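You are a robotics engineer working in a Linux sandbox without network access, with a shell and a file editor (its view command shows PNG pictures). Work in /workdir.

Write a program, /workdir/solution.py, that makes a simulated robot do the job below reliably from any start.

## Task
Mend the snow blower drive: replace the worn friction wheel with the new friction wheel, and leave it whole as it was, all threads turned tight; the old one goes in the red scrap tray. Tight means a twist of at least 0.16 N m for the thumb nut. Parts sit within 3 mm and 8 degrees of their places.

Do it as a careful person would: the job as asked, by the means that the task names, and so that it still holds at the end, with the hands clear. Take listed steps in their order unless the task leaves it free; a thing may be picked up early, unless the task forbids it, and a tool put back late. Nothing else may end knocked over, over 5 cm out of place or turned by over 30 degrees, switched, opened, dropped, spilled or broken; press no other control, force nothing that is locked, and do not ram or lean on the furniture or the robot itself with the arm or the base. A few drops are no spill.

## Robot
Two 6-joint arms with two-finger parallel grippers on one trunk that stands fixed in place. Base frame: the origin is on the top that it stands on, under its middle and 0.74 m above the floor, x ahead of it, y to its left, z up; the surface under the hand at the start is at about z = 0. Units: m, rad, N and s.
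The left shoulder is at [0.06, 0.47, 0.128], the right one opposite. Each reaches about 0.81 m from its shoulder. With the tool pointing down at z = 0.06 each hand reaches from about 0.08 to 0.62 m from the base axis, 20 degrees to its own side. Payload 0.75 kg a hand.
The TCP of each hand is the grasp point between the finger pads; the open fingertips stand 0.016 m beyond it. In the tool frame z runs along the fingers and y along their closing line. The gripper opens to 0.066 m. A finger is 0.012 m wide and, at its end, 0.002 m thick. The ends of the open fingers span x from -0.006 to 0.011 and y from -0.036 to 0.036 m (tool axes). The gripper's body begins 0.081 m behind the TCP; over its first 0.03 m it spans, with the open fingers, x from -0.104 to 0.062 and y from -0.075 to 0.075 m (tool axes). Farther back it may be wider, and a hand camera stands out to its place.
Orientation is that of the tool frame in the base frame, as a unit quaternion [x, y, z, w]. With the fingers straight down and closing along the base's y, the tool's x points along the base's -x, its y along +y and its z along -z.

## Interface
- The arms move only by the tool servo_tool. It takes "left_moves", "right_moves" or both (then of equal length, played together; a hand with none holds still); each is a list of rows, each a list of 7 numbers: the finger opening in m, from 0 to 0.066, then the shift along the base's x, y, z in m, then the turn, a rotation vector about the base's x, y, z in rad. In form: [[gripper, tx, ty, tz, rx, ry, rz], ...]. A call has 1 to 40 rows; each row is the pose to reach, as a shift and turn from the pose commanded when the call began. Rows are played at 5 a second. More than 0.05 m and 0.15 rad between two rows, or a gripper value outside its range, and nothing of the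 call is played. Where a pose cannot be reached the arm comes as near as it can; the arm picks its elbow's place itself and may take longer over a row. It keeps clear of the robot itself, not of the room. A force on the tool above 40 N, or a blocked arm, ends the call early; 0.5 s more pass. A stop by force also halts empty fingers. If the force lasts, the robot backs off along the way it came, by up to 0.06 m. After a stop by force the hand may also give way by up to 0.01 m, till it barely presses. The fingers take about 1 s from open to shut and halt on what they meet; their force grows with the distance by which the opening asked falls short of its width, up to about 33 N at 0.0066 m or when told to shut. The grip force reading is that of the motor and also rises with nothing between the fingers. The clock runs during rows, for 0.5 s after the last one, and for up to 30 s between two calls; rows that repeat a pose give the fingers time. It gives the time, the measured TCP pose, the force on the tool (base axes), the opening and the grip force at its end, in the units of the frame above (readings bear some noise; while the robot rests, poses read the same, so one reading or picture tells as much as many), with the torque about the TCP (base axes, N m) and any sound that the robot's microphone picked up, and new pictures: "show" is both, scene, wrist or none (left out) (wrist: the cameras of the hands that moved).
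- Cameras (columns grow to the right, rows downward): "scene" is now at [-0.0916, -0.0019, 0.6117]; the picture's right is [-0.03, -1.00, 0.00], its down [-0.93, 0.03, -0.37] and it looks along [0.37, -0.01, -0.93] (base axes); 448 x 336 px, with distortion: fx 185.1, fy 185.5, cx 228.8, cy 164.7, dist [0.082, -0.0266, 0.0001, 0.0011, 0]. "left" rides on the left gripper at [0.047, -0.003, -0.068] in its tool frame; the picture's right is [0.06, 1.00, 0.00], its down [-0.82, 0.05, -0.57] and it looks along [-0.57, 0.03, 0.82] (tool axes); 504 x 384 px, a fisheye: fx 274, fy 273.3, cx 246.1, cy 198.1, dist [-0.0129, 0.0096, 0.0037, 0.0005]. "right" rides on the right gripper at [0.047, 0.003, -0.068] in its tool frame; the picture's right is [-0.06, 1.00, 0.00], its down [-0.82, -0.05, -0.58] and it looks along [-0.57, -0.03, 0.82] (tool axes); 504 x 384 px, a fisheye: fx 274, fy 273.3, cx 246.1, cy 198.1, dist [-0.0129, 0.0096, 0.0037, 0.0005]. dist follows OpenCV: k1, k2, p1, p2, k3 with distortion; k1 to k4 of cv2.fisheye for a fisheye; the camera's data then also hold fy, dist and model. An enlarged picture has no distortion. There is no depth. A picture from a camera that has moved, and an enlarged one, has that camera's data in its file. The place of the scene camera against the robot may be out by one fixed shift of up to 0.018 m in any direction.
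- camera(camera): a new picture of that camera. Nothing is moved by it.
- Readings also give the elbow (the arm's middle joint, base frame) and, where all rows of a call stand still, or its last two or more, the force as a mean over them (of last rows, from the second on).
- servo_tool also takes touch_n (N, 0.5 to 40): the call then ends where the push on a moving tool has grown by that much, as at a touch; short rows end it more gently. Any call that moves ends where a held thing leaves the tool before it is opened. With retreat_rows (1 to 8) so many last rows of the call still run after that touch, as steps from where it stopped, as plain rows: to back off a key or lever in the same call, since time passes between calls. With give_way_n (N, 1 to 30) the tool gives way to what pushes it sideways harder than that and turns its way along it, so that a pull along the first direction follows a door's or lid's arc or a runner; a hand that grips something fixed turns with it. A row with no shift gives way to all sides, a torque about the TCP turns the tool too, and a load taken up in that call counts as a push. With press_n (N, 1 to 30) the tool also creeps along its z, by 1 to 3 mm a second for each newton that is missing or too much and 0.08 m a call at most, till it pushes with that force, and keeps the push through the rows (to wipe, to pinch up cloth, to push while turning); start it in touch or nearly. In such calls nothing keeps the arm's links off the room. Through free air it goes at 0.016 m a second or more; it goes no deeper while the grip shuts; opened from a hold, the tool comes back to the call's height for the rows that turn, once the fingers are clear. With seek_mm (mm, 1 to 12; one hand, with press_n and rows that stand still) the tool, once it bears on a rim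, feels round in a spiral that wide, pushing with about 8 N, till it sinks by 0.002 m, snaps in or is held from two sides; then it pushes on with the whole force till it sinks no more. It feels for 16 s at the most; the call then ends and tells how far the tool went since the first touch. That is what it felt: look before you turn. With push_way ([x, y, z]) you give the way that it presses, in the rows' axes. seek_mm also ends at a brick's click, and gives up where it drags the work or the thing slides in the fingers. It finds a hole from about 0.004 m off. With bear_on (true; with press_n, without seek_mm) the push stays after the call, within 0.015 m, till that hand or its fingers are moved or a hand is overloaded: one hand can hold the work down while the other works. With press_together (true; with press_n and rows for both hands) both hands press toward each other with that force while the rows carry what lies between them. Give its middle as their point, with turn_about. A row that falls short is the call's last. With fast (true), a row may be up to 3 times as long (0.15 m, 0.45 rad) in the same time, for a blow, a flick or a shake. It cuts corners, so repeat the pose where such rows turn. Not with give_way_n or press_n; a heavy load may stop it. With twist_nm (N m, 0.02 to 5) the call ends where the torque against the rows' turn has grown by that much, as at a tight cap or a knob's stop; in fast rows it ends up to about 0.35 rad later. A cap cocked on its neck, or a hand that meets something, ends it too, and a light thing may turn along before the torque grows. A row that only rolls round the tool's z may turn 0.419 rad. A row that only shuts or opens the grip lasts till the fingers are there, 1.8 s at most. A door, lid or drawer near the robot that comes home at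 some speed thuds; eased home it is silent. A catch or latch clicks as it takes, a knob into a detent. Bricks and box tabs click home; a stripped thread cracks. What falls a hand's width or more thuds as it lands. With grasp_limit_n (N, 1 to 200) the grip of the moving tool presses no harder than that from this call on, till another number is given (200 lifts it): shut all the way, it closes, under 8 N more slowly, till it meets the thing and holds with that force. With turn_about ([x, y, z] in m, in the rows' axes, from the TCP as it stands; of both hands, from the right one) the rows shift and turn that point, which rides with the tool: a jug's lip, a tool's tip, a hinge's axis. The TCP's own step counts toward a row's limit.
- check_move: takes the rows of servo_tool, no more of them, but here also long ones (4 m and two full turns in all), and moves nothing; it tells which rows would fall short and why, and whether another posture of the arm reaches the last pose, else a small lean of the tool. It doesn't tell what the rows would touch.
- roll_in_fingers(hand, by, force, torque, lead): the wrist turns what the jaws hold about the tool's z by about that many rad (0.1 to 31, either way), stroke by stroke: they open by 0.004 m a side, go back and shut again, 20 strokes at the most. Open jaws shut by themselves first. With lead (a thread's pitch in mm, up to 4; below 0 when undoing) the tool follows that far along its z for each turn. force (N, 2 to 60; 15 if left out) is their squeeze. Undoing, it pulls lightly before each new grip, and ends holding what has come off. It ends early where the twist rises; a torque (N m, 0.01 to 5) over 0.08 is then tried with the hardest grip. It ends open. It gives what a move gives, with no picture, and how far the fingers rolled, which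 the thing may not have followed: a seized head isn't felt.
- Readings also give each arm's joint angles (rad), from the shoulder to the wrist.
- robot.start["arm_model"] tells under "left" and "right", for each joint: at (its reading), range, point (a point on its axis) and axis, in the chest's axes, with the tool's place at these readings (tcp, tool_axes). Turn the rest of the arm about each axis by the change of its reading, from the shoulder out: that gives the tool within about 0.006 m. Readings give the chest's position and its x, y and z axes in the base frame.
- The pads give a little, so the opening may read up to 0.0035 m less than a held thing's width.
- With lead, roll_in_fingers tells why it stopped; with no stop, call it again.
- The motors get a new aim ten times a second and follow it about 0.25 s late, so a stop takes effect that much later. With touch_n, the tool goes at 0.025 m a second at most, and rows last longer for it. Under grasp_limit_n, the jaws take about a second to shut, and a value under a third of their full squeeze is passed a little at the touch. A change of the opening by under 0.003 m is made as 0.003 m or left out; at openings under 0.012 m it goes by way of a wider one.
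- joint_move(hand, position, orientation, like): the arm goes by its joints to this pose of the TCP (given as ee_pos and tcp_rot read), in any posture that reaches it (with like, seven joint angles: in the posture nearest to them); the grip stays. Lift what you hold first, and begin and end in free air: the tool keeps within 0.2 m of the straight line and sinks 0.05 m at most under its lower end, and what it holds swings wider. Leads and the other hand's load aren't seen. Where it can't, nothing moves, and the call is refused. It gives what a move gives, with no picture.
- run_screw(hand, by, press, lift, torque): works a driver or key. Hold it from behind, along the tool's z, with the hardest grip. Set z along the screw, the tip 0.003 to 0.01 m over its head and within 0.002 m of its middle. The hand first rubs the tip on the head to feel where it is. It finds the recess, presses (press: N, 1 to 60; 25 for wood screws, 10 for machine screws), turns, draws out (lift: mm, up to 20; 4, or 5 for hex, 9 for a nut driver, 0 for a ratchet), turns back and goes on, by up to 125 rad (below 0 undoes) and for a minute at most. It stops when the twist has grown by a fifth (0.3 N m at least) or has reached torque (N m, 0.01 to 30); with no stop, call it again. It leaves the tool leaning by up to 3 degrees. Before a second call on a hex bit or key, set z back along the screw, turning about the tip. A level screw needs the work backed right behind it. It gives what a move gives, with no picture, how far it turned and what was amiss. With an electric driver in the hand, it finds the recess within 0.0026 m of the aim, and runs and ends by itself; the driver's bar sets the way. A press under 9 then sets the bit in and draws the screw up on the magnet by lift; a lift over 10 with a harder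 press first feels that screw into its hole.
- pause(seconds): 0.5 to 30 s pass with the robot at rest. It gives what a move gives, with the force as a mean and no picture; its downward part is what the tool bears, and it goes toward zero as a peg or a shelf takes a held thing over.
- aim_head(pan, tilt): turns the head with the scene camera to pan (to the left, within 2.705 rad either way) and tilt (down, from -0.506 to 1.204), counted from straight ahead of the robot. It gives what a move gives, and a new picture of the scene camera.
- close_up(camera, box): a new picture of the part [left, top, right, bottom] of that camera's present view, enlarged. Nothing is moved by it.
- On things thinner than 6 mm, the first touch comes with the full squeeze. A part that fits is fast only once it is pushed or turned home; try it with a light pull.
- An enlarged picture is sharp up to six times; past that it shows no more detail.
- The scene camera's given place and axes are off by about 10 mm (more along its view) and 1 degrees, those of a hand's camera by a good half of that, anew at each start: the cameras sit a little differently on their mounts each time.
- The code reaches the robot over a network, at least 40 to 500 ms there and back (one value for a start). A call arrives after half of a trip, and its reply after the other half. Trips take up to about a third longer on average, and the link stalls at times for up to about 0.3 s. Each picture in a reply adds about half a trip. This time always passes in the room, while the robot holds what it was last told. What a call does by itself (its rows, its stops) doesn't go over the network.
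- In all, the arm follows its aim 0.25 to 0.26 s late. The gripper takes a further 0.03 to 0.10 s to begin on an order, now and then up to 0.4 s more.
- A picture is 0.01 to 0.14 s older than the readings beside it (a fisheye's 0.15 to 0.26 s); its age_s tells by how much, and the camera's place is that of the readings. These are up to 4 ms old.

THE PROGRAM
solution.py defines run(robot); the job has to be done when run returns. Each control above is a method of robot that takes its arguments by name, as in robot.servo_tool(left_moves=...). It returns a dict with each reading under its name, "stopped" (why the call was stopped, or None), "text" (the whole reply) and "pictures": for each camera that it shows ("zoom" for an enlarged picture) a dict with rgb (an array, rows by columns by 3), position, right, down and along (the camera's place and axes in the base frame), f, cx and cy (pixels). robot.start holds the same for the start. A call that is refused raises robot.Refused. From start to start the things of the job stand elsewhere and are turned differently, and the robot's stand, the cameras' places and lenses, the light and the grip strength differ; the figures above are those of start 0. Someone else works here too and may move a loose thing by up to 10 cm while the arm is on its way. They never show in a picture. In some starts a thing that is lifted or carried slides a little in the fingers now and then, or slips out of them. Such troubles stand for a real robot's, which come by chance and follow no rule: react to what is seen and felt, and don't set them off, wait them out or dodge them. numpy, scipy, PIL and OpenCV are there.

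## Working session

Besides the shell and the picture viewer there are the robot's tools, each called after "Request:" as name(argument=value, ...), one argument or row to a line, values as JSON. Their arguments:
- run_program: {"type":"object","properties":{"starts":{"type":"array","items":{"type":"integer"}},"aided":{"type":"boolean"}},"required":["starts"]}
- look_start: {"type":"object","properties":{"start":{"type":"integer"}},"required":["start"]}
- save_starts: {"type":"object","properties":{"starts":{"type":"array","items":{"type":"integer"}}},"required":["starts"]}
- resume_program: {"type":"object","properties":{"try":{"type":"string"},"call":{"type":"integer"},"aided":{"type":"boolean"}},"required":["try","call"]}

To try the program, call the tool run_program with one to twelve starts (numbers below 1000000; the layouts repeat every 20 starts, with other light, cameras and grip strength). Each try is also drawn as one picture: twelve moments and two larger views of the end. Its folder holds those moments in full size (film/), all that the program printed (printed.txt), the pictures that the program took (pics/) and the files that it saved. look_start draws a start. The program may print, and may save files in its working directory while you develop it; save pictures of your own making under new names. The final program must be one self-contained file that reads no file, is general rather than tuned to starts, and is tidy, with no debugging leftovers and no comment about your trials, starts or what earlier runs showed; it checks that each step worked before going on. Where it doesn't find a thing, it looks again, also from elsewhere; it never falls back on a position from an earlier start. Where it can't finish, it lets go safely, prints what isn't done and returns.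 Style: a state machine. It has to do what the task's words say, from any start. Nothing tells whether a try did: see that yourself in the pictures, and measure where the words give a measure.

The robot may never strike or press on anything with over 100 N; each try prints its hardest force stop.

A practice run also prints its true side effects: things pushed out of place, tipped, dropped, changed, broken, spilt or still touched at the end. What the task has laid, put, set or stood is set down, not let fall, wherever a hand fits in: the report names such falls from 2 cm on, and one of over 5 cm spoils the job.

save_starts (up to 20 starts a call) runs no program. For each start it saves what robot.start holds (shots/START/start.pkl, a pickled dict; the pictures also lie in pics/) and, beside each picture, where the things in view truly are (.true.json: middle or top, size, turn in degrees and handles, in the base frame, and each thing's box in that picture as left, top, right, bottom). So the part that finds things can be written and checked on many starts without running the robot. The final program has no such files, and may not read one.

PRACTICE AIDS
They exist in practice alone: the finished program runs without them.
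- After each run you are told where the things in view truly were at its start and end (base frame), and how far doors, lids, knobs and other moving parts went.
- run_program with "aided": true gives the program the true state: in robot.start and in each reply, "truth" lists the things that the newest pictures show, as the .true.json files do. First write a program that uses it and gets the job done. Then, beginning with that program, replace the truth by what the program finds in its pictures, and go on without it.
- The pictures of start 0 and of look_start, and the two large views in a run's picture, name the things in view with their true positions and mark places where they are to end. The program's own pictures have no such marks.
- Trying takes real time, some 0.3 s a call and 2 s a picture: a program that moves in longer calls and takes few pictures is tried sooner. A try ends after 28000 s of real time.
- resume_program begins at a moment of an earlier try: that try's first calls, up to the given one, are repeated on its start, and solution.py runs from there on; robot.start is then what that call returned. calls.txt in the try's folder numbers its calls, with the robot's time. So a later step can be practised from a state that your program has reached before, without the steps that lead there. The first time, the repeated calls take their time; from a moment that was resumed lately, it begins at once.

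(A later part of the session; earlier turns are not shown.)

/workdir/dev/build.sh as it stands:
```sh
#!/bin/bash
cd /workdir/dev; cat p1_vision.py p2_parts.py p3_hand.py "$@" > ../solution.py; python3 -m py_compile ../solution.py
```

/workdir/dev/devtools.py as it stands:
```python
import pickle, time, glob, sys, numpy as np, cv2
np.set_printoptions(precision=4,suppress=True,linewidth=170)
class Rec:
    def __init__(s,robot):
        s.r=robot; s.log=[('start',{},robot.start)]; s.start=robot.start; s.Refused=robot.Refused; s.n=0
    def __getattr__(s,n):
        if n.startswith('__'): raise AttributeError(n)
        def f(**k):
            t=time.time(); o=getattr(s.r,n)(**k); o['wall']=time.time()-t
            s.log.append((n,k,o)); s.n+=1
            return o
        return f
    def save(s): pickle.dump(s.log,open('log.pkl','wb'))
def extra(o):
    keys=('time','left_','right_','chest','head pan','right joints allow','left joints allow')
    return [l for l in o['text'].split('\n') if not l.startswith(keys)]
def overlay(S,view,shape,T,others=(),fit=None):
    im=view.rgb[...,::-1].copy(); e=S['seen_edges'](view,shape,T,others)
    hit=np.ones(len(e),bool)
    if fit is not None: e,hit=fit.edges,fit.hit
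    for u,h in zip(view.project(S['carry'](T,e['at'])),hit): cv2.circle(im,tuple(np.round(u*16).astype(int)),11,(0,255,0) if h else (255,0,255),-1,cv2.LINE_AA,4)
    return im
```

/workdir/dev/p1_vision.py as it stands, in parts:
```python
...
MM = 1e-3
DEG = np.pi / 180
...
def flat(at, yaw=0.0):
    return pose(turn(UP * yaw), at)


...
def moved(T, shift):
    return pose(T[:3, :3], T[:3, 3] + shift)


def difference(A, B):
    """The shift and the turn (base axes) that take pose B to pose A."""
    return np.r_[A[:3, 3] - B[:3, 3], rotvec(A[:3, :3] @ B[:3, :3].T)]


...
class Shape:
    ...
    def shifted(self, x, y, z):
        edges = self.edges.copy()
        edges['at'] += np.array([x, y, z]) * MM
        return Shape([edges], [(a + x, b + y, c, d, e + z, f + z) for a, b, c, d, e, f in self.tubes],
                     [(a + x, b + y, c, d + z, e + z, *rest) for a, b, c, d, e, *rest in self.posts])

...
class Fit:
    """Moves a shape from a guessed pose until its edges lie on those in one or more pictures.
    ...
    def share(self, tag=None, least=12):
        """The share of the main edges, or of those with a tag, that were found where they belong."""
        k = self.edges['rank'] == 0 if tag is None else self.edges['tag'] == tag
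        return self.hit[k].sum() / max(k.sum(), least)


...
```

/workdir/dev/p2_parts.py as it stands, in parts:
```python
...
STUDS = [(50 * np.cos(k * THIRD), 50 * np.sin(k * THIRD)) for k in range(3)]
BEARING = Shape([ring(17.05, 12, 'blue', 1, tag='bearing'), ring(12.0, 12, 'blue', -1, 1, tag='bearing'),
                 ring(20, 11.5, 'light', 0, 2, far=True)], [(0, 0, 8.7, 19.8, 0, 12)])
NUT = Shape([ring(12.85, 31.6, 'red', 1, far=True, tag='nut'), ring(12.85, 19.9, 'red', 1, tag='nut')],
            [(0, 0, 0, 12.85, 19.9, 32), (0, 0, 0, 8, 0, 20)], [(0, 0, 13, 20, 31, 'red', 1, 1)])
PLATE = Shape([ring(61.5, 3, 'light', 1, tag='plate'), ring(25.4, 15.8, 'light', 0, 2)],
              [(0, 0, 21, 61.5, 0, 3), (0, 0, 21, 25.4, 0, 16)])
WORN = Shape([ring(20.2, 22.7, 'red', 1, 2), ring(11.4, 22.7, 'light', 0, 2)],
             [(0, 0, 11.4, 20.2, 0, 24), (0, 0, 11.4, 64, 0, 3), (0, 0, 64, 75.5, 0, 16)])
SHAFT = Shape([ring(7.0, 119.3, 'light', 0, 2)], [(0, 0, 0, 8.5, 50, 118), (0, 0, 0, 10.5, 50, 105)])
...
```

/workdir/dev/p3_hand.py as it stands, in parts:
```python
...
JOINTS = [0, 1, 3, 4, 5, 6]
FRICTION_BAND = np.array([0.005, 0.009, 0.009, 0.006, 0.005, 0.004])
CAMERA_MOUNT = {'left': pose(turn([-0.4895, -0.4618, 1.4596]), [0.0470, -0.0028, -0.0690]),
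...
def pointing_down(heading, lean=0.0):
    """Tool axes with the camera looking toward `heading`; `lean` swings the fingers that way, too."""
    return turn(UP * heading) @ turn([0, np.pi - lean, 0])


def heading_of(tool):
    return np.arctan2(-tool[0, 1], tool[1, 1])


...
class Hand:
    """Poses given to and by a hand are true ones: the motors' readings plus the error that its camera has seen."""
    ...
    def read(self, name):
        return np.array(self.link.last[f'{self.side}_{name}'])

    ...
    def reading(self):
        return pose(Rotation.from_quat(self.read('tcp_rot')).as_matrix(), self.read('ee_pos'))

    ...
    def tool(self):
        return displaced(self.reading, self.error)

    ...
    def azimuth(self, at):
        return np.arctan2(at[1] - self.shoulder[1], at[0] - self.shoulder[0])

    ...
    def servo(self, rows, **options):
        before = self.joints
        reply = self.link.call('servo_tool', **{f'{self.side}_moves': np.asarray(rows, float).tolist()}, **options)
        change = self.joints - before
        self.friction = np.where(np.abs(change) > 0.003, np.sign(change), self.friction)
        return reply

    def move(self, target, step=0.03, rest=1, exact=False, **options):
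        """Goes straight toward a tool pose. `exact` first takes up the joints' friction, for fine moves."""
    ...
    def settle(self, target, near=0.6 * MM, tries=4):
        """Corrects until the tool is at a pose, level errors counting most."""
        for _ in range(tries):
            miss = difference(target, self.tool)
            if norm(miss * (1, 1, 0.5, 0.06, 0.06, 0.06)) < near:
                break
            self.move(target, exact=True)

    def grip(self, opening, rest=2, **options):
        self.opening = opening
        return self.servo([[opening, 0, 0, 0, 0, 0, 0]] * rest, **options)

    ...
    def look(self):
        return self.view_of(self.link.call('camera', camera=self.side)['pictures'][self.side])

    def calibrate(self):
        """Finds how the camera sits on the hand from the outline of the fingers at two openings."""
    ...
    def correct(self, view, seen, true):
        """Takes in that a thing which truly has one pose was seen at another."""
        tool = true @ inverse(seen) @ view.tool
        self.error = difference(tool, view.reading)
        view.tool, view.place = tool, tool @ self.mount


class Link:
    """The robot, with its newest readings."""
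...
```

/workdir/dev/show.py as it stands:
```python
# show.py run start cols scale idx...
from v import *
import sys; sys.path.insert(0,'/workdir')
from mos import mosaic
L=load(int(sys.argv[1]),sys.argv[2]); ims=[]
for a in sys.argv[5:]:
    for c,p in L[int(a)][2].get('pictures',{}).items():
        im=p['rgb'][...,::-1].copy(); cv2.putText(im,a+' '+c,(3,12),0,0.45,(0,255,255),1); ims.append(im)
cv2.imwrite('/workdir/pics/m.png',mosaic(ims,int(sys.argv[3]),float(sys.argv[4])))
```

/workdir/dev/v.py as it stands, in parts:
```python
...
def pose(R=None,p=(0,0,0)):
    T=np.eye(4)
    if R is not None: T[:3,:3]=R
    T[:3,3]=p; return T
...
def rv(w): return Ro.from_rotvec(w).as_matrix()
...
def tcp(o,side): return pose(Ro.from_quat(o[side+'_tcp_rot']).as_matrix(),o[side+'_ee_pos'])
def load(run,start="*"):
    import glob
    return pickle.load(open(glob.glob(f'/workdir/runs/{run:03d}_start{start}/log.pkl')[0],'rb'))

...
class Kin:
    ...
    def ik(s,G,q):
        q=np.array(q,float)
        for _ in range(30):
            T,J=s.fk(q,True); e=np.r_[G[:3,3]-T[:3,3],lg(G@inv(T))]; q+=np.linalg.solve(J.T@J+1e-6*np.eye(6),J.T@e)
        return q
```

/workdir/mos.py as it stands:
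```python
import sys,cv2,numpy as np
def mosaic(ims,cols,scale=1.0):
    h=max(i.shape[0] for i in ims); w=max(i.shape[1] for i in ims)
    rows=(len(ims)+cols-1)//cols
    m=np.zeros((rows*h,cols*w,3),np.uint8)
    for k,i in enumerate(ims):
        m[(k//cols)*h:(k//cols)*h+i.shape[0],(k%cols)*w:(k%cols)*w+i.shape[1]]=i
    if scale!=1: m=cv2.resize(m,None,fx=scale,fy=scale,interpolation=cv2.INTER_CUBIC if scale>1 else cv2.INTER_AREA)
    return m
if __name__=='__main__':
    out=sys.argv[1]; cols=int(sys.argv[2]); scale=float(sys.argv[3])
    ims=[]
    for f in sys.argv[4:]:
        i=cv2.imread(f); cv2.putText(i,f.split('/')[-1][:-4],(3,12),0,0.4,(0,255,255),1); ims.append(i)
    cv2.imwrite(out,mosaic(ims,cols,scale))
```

```bash
cd /workdir/dev; head -34 ../runs/006_start0/printed.txt | cut -c1-230; sed -n 60,70p ../runs/006_start0/calls.txt; python3 - <<'E'
from v import *
L=load(6,0); print([i for i,l in enumerate(L) if l[0]=='camera'])
E
```

```text
mount 0.8973214285714286 [-0.0052 -0.0055  0.002   0.0012 -0.0104 -0.0167]
5 hover tool [ -2.7  -5.6 167.4] miss [ 2.7  5.6  2.6  0.7 -0.9  0.3] F [-2.  -2.4 -1.3] T [-0.05 -0.01 -0.01] w 0.0661 0.1 None []
6 loc 0.7 [ 2.53  1.5  -1.33 -0.91 -0.99  2.92] [0.16 0.16 0.18 0.1  0.1  0.13]
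7 loc 0.75 [ 2.45  1.59 -1.35 -0.89 -1.05  2.85] [0.16 0.16 0.18 0.1  0.1  0.12]
8 hover tool [  1.7   1.5 144.9] miss [-0.6  0.2  0.1  0.2  0.3  0.1] F [0.  1.1 1.1] T [0.01 0.   0.05] w 0.0661 0.1 None []
12 settled tool [  0.4   2.3 144.1] miss [ 0.7 -0.6  0.9 -0.1 -0.3  0. ] F [1.3 2.9 0.3] T [ 0.   -0.05  0.  ] w 0.0661 0.0 None []
13 loc 0.67 [ 1.96  1.55 -1.25 -0.82 -1.14  3.01] [0.11 0.11 0.15 0.09 0.09 0.12]
17 settled tool [  1.5   1.4 145.3] miss [-0.4  0.3 -0.3 -0.2 -0.1  0.2] F [0.8 0.7 0.8] T [-0.03  0.    0.02] w 0.0661 0.0 None []
18 down tool [  2.1   1.  118.2] miss [-1.   0.7 -1.2 -0.   0.3  0.1] F [0.3 0.5 1.3] T [-0.04  0.02  0.01] w 0.0661 0.1 None []
22 settled tool [ -0.1   1.3 116.5] miss [ 1.2  0.4  0.5  0.1 -0.6  0.1] F [ 0.9 -0.1 -1.9] T [ 0.   -0.07  0.01] w 0.0661 0.1 None []
23 loc 0.76 [ 1.96  1.62 -1.05 -0.83 -1.04  3.15] [0.05 0.06 0.1  0.08 0.08 0.13]
24 grip tool [  0.9   1.5 119.4] miss [ 0.2  0.2 -2.4 -0.2 -0.3  0.1] F [-1.7 -1.   1.3] T [ 0.05 -0.07 -0.01] w 0.0389 32.9 None ['heard: pop']
25 loc 0.68 [ 2.26  1.8  -1.97 -1.   -0.81  3.21] [0.07 0.08 0.14 0.11 0.1  0.16]
26 lift tool [  1.1   1.8 125.6] miss [-0.  -0.1  3.4  0.6 -0.3 -0.2] F [ 2.   1.1 -3. ] T [ 0.1   0.02 -0.04] w 0.0389 32.6 None []
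[([0.29, -0.1, 0.12], -90.0, 1)]
28 lift tool [  0.8   1.9 141. ] miss [ 0.3 -0.2 -0.   0.4 -0.3 -0.3] F [ 0.2  0.7 -2.6] T [ 0.03 -0.04  0.04] w 0.0389 32.4 None []
[([0.289, -0.1, 0.136], -90.0, 1)]
30 lift tool [  1.3   3.3 156.9] miss [-0.2 -1.6 -3.9 -0.1  0.5  0.1] F [ 0.9 -0.5 -2.2] T [ 0.05 -0.01  0.08] w 0.0389 33.5 None []
[([0.29, -0.099, 0.151], -90.0, 1)]
34 low tool [  78.7 -170.3   42.9] miss [ 1.3  0.3 -7.9 -0.9  0.8 -0.4] F [ 1.  -0.6  0.3] T [-0.02  0.05 -0.03] w 0.0389 32.9 None []
[([0.367, -0.273, 0.036], -89.0, 1)]
36 touch tool [  79.5 -170.3   14.5] miss [  0.5   0.3 -14.5  -0.3   0.1  -0.3] F [-1.5 -0.1  2.5] T [ 0.   -0.08  0.03] w 0.0389 32.7 stopped in row 10 (right hand): the force on the tool changed by as much as was asked; the comm
[([0.368, -0.272, 0.008], -89.0, 0)]
38 open tool [  78.6 -169.5   14.9]  F [-0.7 -0.8 -0.5] T [-0.02  0.04  0.02] w 0.0599 0.1 None []
[([0.368, -0.272, 0.006], -89.0, 0)]
43 loc 0.76 [ 2.68  1.67 -0.85 -0.95 -1.13  2.99] [0.27 0.27 0.27 0.17 0.18 0.11]
49 loc 0.62 [ 2.58  1.87 -0.44 -0.89 -0.8   3.18] [0.15 0.14 0.2  0.16 0.18 0.1 ]
53 settled tool [-26.3 -44.5 114.9] miss [ 1.3  1.2  0.1  0.2 -0.4  0.3] F [ 0.4  0.6 -2.4] T [-0.01 -0.06 -0.05] w 0.0419 0.1 None []
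54 down tool [-24.5 -43.8  86.7] miss [-0.5  0.5 -0.7  0.   0.2 -0.1] F [0.  0.3 1.3] T [-0.03  0.06 -0.06] w 0.0419 0.1 None []
56 loc 0.59 [ 1.87  2.29 -1.04 -0.79 -0.84  3.35] [0.12 0.12 0.18 0.15 0.15 0.1 ]
60 settled tool [-24.1 -44.1  84.6] miss [-0.9  0.8  1.4 -0.   0.1  0. ] F [1.5 2.3 0. ] T [-0.03  0.05 -0.05] w 0.0419 0.1 None []
61 grip tool [-25.6 -43.7  84.5] miss [ 0.6  0.4  1.5 -0.1 -0.1 -0.2] F [ 1.8  2.7 -0.2] T [-0.04 -0.02 -0.07] w 0.0254 32.5 None []
62 loc 0.62 [ 1.87  2.05 -0.56 -0.9  -0.92  3.39] [0.17 0.14 0.18 0.19 0.2  0.16]
63 roll tool [-26.4 -37.5  86.4] miss [  1.4  -5.9  -0.4  -0.7   0.3 -50. ] F [-0.5 -0.8  0.4] T [ 0.02 -0.01 -0.04] w 0.0653 0.0 None ['fingers rolled: -5.079', 'strokes: 6']
60 80.3 s servo_tool
61 82.2 s servo_tool
62 82.6 s camera
63 177.0 s roll_in_fingers
64 177.5 s camera
65 285.8 s roll_in_fingers
66 286.3 s camera
67 334.9 s roll_in_fingers
68 335.4 s camera
69 400.0 s roll_in_fingers
70 400.4 s camera
[2, 4, 6, 7, 13, 23, 25, 27, 29, 31, 33, 35, 37, 40, 43, 49, 56, 62, 64, 66, 68, 70]
```

View /workdir/runs/006_start0/film.png

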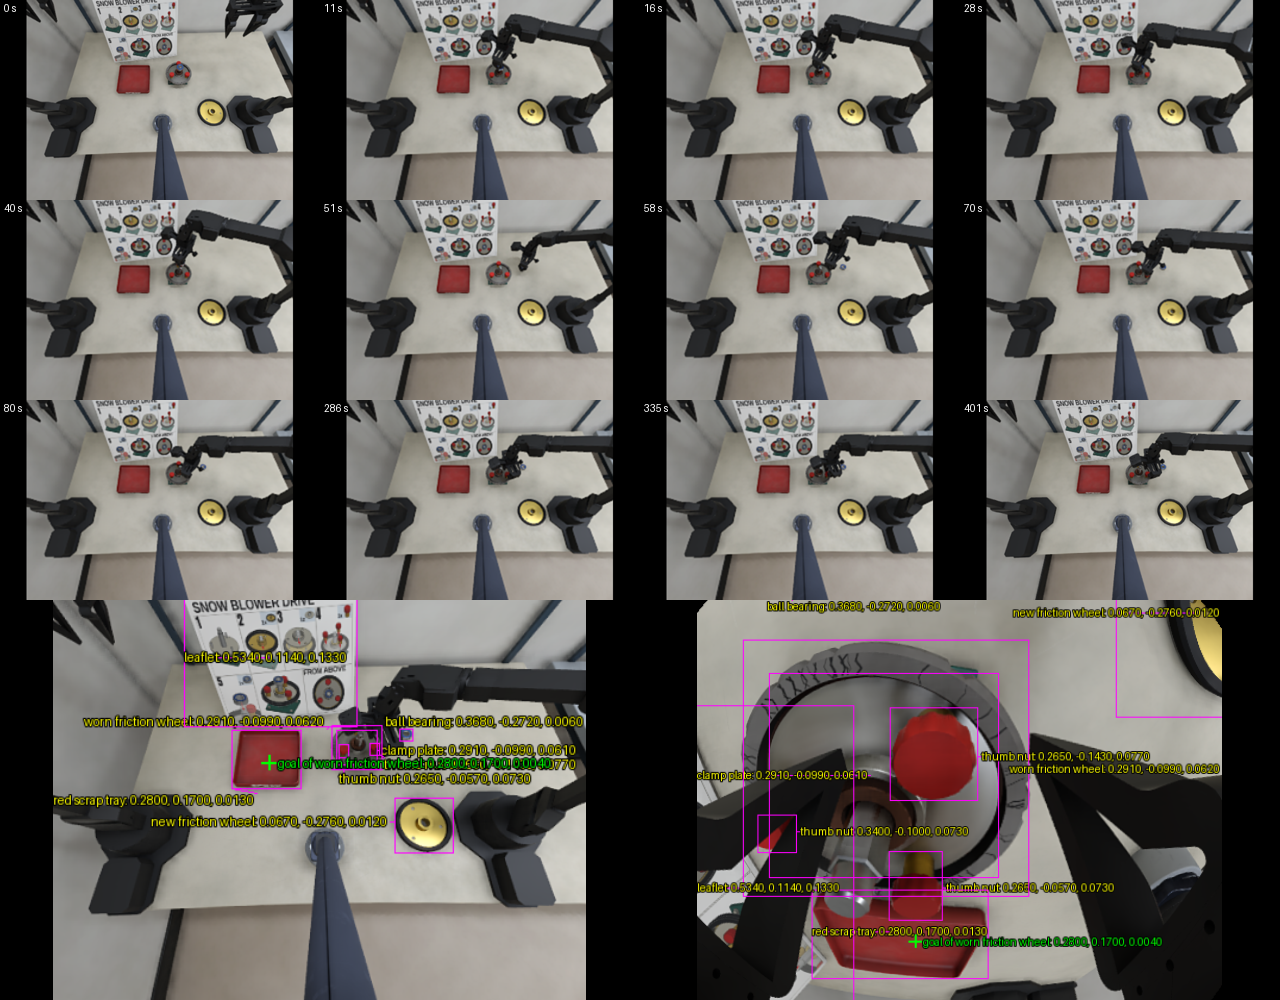

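```bash
cd /workdir/dev; cat > a3.py <<'E'
from v import *
import sys
L=load(int(sys.argv[1]),sys.argv[2]); K=Kin(L[0][2],'right'); C=tcp(L[0][2],'right'); qp=np.array(L[0][2]['right_joint angles'])[K.idx]; qcp=qp
for i,(n,k,o) in enumerate(L[:int(sys.argv[4])]):
    if n!='servo_tool' or 'right_moves' not in k: continue
    r=np.array(k['right_moves'][-1]); C=pose(rv(r[4:])@C[:3,:3],C[:3,3]+r[1:4])
    q=np.array(o['right_joint angles'])[K.idx]; qc=K.ik(C,q)
    if i>=int(sys.argv[3]): print(i,'dcmd',((qc-qcp)*1e3).round(0),'dq',((q-qp)*1e3).round(0),'lag',((qc-q)*1e3).round(0))
    qp=q; qcp=qc
E
python3 a3.py 6 0 5 31; python3 -c "
from v import *
print(load(6,0)[36][2]['stopped'])"; python3 show.py 6 0 3 1 25 31 56 62 66 70
```

```text
5 dcmd [ 372.  413.  -99.   -0. -327. -640.] dq [ 365.  405.  -75.   12. -325. -643.] lag [  7.   8. -23. -11.   0.   3.]
8 dcmd [-12.  15.  67.  16. -86.  47.] dq [ -2.  16.  49.  10. -85.  42.] lag [-3.  7. -5. -5. -1.  8.]
9 dcmd [-1. -1.  1.  5. -0. -8.] dq [-3.  0.  3.  7. -5.  0.] lag [-1.  6. -7. -7.  4.  0.]
10 dcmd [ 11.   1. -21. -13.  12.  -3.] dq [  3.   1. -10.  -9.  17.  -2.] lag [  7.   5. -18. -11.  -1.  -0.]
11 dcmd [  0. -15.  20.  12. -12.  -1.] dq [  0.   0.   7.   7. -14.  -3.] lag [  7. -10.  -4.  -7.   1.   2.]
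12 dcmd [-3. -3.  2. -0.  0.  7.] dq [0. 0. 0. 4. 2. 0.] lag [  4. -14.  -3. -11.  -1.   9.]
14 dcmd [ -4.   1. -22. -11.  14.   2.] dq [ 0. -1. -4. -9. 10.  3.] lag [  1. -12. -21. -13.   3.   8.]
15 dcmd [ -4.  -0.   1.  11. -13.   1.] dq [ -2.   0.   0.   4. -15.   0.] lag [ -1. -12. -20.  -5.   4.   9.]
16 dcmd [ 1.  8.  2.  1. 12.  1.] dq [ 0.  0. -2.  3. 12.  0.] lag [ -0.  -4. -15.  -7.   4.  10.]
17 dcmd [ -0.   3.  11.  -1. -10.  -8.] dq [-1.  0.  4.  2. -7.  0.] lag [  0.  -0.  -9. -10.   2.   3.]
18 dcmd [ 10.  28.  68. -10. -86.  -1.] dq [  0.  19.  64.  -7. -84.  -1.] lag [ 10.   9.  -5. -13.  -0.   3.]
19 dcmd [ 1.  3. -2. 12.  0. -2.] dq [ 3.  5.  0.  2. -2.  0.] lag [ 8.  7. -6. -3.  2.  1.]
20 dcmd [ -5.   0. -21.   2.  12.  -1.] dq [ 0.  0. -3.  7.  9. -4.] lag [  3.   7. -24.  -8.   5.   4.]
21 dcmd [ -5. -18.  22. -11. -13.   4.] dq [ -2.   0.   5.  -7. -10.   0.] lag [ -0. -11.  -8. -12.   2.   8.]
22 dcmd [  0.  -2. -20.  13.  11.   3.] dq [-1.  0. -3. 10.  8.  0.] lag [  1. -13. -24. -10.   5.  11.]
24 dcmd [ 0.  0. -0.  0.  0.  0.] dq [-2. -5. -2.  0.  0.  2.] lag [  3.  -8. -22. -10.   5.   9.]
26 dcmd [ 13. -10. -21. -15.  32.   7.] dq [  5.  -2. -23. -10.  32.   5.] lag [ 11. -17. -21. -15.   5.  11.]
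28 dcmd [ -0. -17. -31.  -0.  38.   4.] dq [  2. -12. -35.  -2.  45.   2.] lag [  9. -22. -17. -13.  -2.  12.]
30 dcmd [ -0. -11. -37.  -1.  36.   4.] dq [  2. -14. -33.  -5.  31.   9.] lag [  7. -18. -21.  -9.   3.   8.]
stopped in row 10 (right hand): the force on the tool changed by as much as was asked; the commanded pose now lies on the row's line, as far along as the tool got
```

View /workdir/pics/m.png

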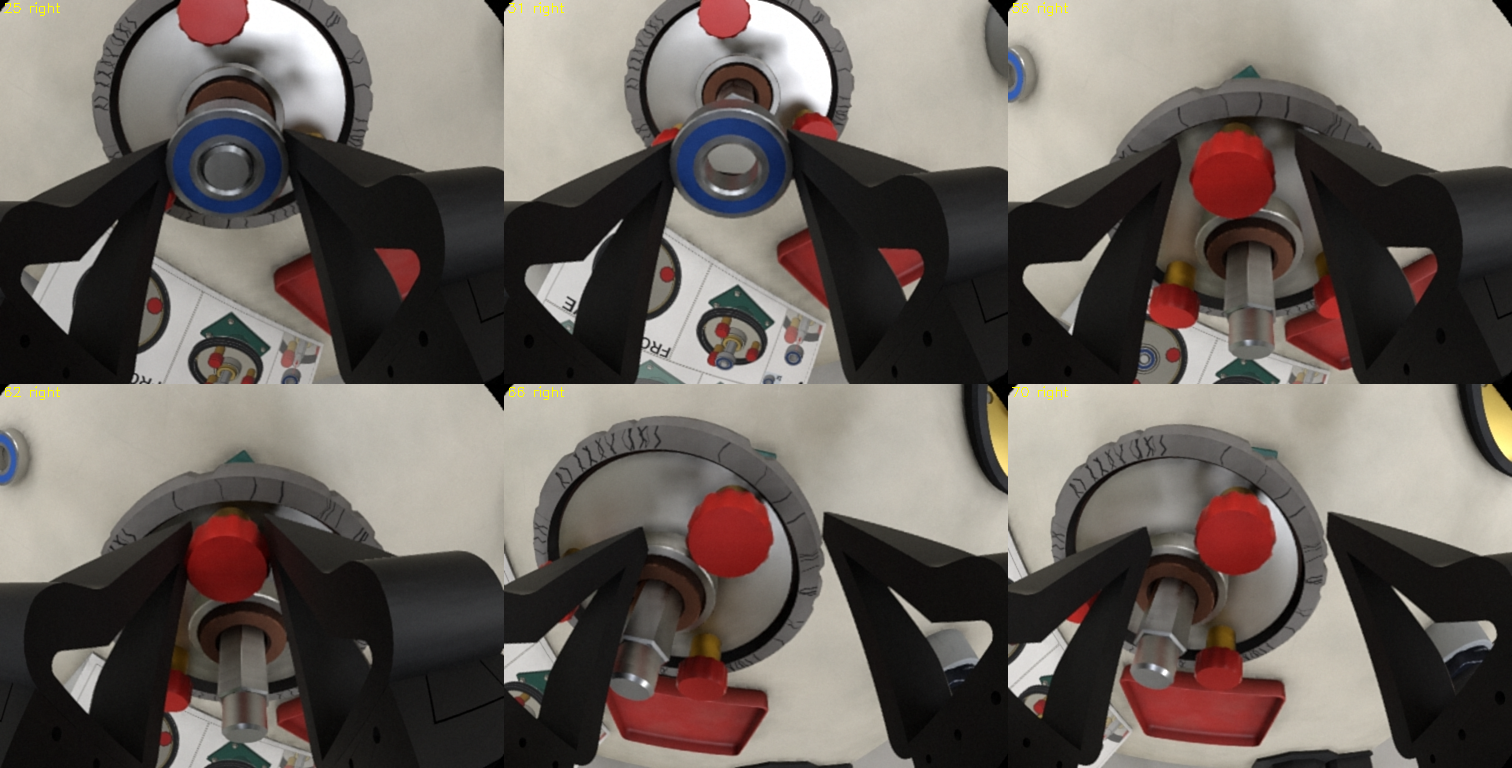

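```bash
cd /workdir/dev; python3 - <<'E'
s=open('p3_hand.py').read()
s=s.replace("FRICTION_BAND = np.array([0.005, 0.009, 0.009, 0.006, 0.005, 0.004])","FRICTION_BAND = np.array([0.0045, 0.009, 0.007, 0.0025, 0.002, 0.003])")
open('p3_hand.py','w').write(s)
E
cat > xbase.py <<'E'

import sys; sys.path.insert(0,'/workdir/dev')
from devtools import *
def drive_shape(bearing=True,nuts=(0,1,2)):
    s=SHAFT+WORN.shifted(0,0,50)+PLATE.shifted(0,0,53)
    if bearing: s=s+BEARING.shifted(0,0,105)
    for k in nuts: s=s+NUT.shifted(*STUDS[k],56)
    return s
U6=np.array([1e3,1e3,1e3,57.3,57.3,57.3])
class X:
    def __init__(s,r,resume=None):
        s.r=r; s.base=0
        if resume:
            st=pickle.load(open(glob.glob(f'/workdir/runs/{resume[0]:03d}_*/state_{resume[1]}.pkl')[0],'rb')); s.base=resume[1]
            r.start={**st['last'],**r.start}
        s.link=Link(r); s.h=Hand(s.link,'right'); s.o=Hand(s.link,'left')
        if resume:
            s.h.__dict__.update(st['h']); s.o.__dict__.update(st['o']); s.c=st['c']; s.k=st['k']
        else: s.c=np.array(s.tr('ball bearing')[0][0])*[1,1,0]; s.k={}
        s.D=flat(s.c)
    def mark(s,name=''):
        d=lambda h:{k:v for k,v in h.__dict__.items() if k!='link'}
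        n=s.r.n+s.base; pickle.dump(dict(last={k:v for k,v in s.link.last.items() if k!='pictures'},h=d(s.h),o=d(s.o),c=s.c,k=s.k),open(f'state_{n}.pkl','wb')); print('MARK',n,name)
    def tr(s,n): return [(x['centre'],x['yaw'],x['tilt']) for x in s.link.last['truth'] if x['name']==n]
    def say(s,t,G=None):
        h=s.h
        print(s.r.n,t,((h.tool[:3,3]-s.c)*1e3).round(1),'hd %.0f'%(heading_of(h.tool)/DEG),'' if G is None else 'miss %s'%(difference(G,h.tool)*U6).round(1),'F',h.read('wrist_force'),'T',h.read('torque'),'w',h.width,h.read('grasp_force'),(s.link.last['stopped'] or '')[:70],extra(s.link.last))
    def loc(s,shape,slack=0.006):
        h=s.h; v=h.look(); f=Fit(v,shape,s.D,[.005,.005,.005,.04,.04,.08],pose(None,v.tool[:3,3]),slack=slack); h.correct(v,f.pose,s.D)
        print(s.r.n,'loc',round(f.share(),2),(h.error*U6).round(2),(f.doubt*U6).round(2))
    def go(s,G,**k): s.h.move(G,exact=True,**k); s.h.settle(G,tries=3)
def run(robot):
    r=Rec(robot)
    try: main(r)
    finally: r.save()
E
cat > x2.py <<'E'
def main(r):
    x=X(r); h=x.h; c=x.c
    h.calibrate(); az=h.azimuth(c)
    h.move(pose(pointing_down(az),c+[0,0,0.17])); x.loc(drive_shape(),0.016)
    G=pose(pointing_down(az),c+[0,0,0.145])@pose(None,[-0.003,0,0]); x.go(G); x.say('hover',G); x.loc(drive_shape())
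    G=moved(G,[0,0,-0.024]); x.go(G,step=0.01); x.say('down',G)
    h.grip(0.0,rest=2); x.say('grip',G)
    h.move(moved(G,[0,0,0.035]),step=0.008); x.say('lift')
    P=pose(pointing_down(az),c+[0.08,-0.17,0.15]); h.move(P); h.move(moved(P,[0,0,-0.12])); h.move(moved(P,[0,0,-0.15]),step=0.004,touch_n=4); x.say('touch')
    h.grip(0.05); h.move(moved(h.tool,[0,0,0.15])); h.grip(0.036)
    x.mark('bearing parked')
    n=c+np.r_[STUDS[2],0]*MM; S=drive_shape(False); hd=60*DEG-50*DEG
    G=pose(pointing_down(hd),n+[0,0,0.15]); h.move(G); x.loc(S)
    G=pose(pointing_down(hd),n+[0,0,0.112]); x.go(G); x.loc(S)
    G=pose(pointing_down(hd),n+[0,0,0.089]); x.go(G,step=0.01); x.say('down',G); x.loc(S)
    x.mark('at nut')
    A=100*DEG; rise=1.25*MM*100/360
    for k in range(40):
        ax=-h.reading[:3,2]
        rows=[[0,0,0,0,0,0,0]]+[[0,0,0,0,*(ax*A*i/5)] for i in range(1,6)]+[[0,0,0,0.004,*(ax*A)]]*2
        z0=h.tool[2,3]; h.opening=0; rep=h.servo(rows); x.say('turn %d wall %.1f t %.1f'%(k,rep['wall'],rep['time']))
        if k%3==0: h.look(); print('   ',[t for t in x.tr('thumb nut') if t[0][1]<c[1]-0.02])
        if h.tool[2,3]>z0+0.003: 
            x.mark('rose'); h.move(moved(h.tool,[0,0,0.006])); x.say('pull')
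            if h.tool[2,3]>z0+0.007: break
            h.move(moved(h.tool,[0,0,-0.006]))
        rows=[[0.034,0,0,0,0,0,0]]+[[0.034,0,0,-0.004+rise,*(-ax*A*i/5)] for i in range(1,6)]
        h.opening=0.034; rep=h.servo(rows)
        if k%3==0: x.say('   back wall %.1f t %.1f'%(rep['wall'],rep['time']))
    h.move(moved(h.tool,[0,0,0.02])); h.look(); print(x.tr('thumb nut')); x.mark('end')
E
./build.sh xbase.py x2.py
```

```text
(no output)
```

Request:
run_program(
  starts=[0],
  aided=true,
)

```text
start 0: the program crashed; ended at 50 s after 33 calls; force stops 0; side effects: fw nut2 is still touched; picture: runs/007_start0/film.png
truly, at the start (base frame, m): new friction wheel middle [0.067, -0.276, 0.012], turned 172.0 degrees; clamp plate middle [0.29, -0.1, 0.061], turned -90.0 degrees; thumb nut middle [0.34, -0.1, 0.073], turned -90.0 degrees; thumb nut middle [0.265, -0.057, 0.073], turned -90.0 degrees; thumb nut middle [0.265, -0.143, 0.073], turned -90.0 degrees; ball bearing middle [0.29, -0.1, 0.111], turned -90.0 degrees; worn friction wheel middle [0.29, -0.1, 0.062], turned -90.0 degrees; scrap top [0.28, 0.17, 0.004], turned -90.0 degrees; red scrap tray middle [0.28, 0.17, 0.013], turned -90.0 degrees; leaflet middle [0.534, 0.114, 0.133], turned -82.0 degrees
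truly, at the end (base frame, m): new friction wheel middle [0.067, -0.276, 0.012], turned 172.0 degrees; clamp plate middle [0.29, -0.1, 0.061], turned -90.0 degrees; thumb nut middle [0.34, -0.1, 0.073], turned -90.0 degrees; thumb nut middle [0.265, -0.057, 0.073], turned -90.0 degrees; thumb nut middle [0.265, -0.143, 0.073], turned 9.0 degrees; ball bearing middle [0.405, -0.301, 0.006], turned -99.0 degrees; worn friction wheel middle [0.29, -0.1, 0.062], turned -90.0 degrees; scrap top [0.28, 0.17, 0.004], turned -90.0 degrees; red scrap tray middle [0.28, 0.17, 0.013], turned -90.0 degrees; leaflet middle [0.534, 0.114, 0.133], turned -82.0 degrees
-0.2  0. ] F [ 1.5  1.5 -0.3] T [-0.02  0.03 -0.04] w 0.0661 0.0  []
11 loc 0.78 [ 2.06  1.55 -1.05 -0.86 -1.05  2.92] [0.09 0.1  0.14 0.08 0.08 0.11]
12 down [  1.1   2.4 121.1] hd 58 miss [ 0.5  0.2 -0.1  0.1  0.1 -0.1] F [-0.2  0.7  1. ] T [ 0.01  0.02 -0.05] w 0.0661 0.0  []
13 grip [  1.6   2.6 120.7] hd 58 miss [ 0.  -0.   0.3  0.1  0.3 -0.2] F [ 1.2 -1.   3.6] T [-0.01 -0.02 -0.06] w 0.0389 32.7  []
14 lift [ -0.7  -0.  141.1] hd 58  F [ 0.7 -0.3 -2.5] T [ 0.01 -0.04 -0.02] w 0.0389 33.4  ['heard: pop']
17 touch [  79.2 -168.8   20.3] hd 58  F [-1.5  0.   0. ] T [ 0.03 -0.04  0.01] w 0.0 24.2 stopped in row 6 (right hand): the force on the tool changed by as muc ["stopped in row 6 (right hand): the force on the tool changed by as much as was asked; the commanded pose now lies on the row's line, as far along as the tool got"]
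MARK 20 bearing parked
22 loc 0.69 [ 3.67  0.87 -0.58 -0.73 -0.93  3.02] [0.38 0.42 0.34 0.25 0.22 0.14]
27 loc 0.68 [ 3.56  0.71 -0.96 -0.19 -0.78  3.46] [0.15 0.17 0.21 0.2  0.16 0.1 ]
29 down [-25.1 -43.4  88.5] hd 10 miss [ 0.1  0.1  0.5  0.   0.2 -0. ] F [0.  0.4 1.3] T [-0.02  0.06 -0.01] w 0.0356 0.0  []
30 loc 0.65 [ 2.91  1.18 -1.   -0.45 -0.77  3.51] [0.11 0.09 0.17 0.17 0.14 0.11]
MARK 30 at nut
31 turn 0 wall 1.1 t 49.1 [-23.4 -45.1  87.9] hd 110  F [ 3.6  1.4 -4.1] T [ 0.21 -0.5  -0.05] w 0.0254 33.2  []
    [([0.265, -0.143, 0.073], 9.0, 0)]
Traceback (most recent call last):
  File "solution.py", line 590, in run
    try: main(r)
         ~~~~^^^
  File "solution.py", line 619, in main
    h.opening=0.034; rep=h.servo(rows)
                         ~~~~~~~^^^^^^
  File "solution.py", line 477, in servo
    reply = self.link.call('servo_tool', **{f'{self.side}_moves': np.asarray(rows, float).tolist()}, **options)
  File "solution.py", line 554, in call
    reply = getattr(self.robot, name)(**arguments)
  File "/workdir/dev/devtools.py", line 9, in f
    t=time.time(); o=getattr(s.r,n)(**k); o['wall']=time.time()-t
                     ~~~~~~~~~~~~~~^^^^^
Refused: row 2 steps farther than a row can; nothing moved
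```

```bash
cd /workdir; cut -c1-200 runs/007_start0/printed.txt | head -48
```

```text
6 loc 0.7 [ 2.53  1.5  -1.33 -0.91 -0.99  2.92] [0.16 0.16 0.18 0.1  0.1  0.13]
10 hover [  2.    1.9 143. ] hd 58 miss [-0.4  0.7  2.   0.2 -0.2  0. ] F [ 1.5  1.5 -0.3] T [-0.02  0.03 -0.04] w 0.0661 0.0  []
11 loc 0.78 [ 2.06  1.55 -1.05 -0.86 -1.05  2.92] [0.09 0.1  0.14 0.08 0.08 0.11]
12 down [  1.1   2.4 121.1] hd 58 miss [ 0.5  0.2 -0.1  0.1  0.1 -0.1] F [-0.2  0.7  1. ] T [ 0.01  0.02 -0.05] w 0.0661 0.0  []
13 grip [  1.6   2.6 120.7] hd 58 miss [ 0.  -0.   0.3  0.1  0.3 -0.2] F [ 1.2 -1.   3.6] T [-0.01 -0.02 -0.06] w 0.0389 32.7  []
14 lift [ -0.7  -0.  141.1] hd 58  F [ 0.7 -0.3 -2.5] T [ 0.01 -0.04 -0.02] w 0.0389 33.4  ['heard: pop']
17 touch [  79.2 -168.8   20.3] hd 58  F [-1.5  0.   0. ] T [ 0.03 -0.04  0.01] w 0.0 24.2 stopped in row 6 (right hand): the force on the tool changed by as muc ["stopped in row 6 (right hand): the f
MARK 20 bearing parked
22 loc 0.69 [ 3.67  0.87 -0.58 -0.73 -0.93  3.02] [0.38 0.42 0.34 0.25 0.22 0.14]
27 loc 0.68 [ 3.56  0.71 -0.96 -0.19 -0.78  3.46] [0.15 0.17 0.21 0.2  0.16 0.1 ]
29 down [-25.1 -43.4  88.5] hd 10 miss [ 0.1  0.1  0.5  0.   0.2 -0. ] F [0.  0.4 1.3] T [-0.02  0.06 -0.01] w 0.0356 0.0  []
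30 loc 0.65 [ 2.91  1.18 -1.   -0.45 -0.77  3.51] [0.11 0.09 0.17 0.17 0.14 0.11]
MARK 30 at nut
31 turn 0 wall 1.1 t 49.1 [-23.4 -45.1  87.9] hd 110  F [ 3.6  1.4 -4.1] T [ 0.21 -0.5  -0.05] w 0.0254 33.2  []
    [([0.265, -0.143, 0.073], 9.0, 0)]
Traceback (most recent call last):
  File "solution.py", line 590, in run
    try: main(r)
         ~~~~^^^
  File "solution.py", line 619, in main
    h.opening=0.034; rep=h.servo(rows)
                         ~~~~~~~^^^^^^
  File "solution.py", line 477, in servo
    reply = self.link.call('servo_tool', **{f'{self.side}_moves': np.asarray(rows, float).tolist()}, **options)
  File "solution.py", line 554, in call
    reply = getattr(self.robot, name)(**arguments)
  File "/workdir/dev/devtools.py", line 9, in f
    t=time.time(); o=getattr(s.r,n)(**k); o['wall']=time.time()-t
                     ~~~~~~~~~~~~~~^^^^^
Refused: row 2 steps farther than a row can; nothing moved
```

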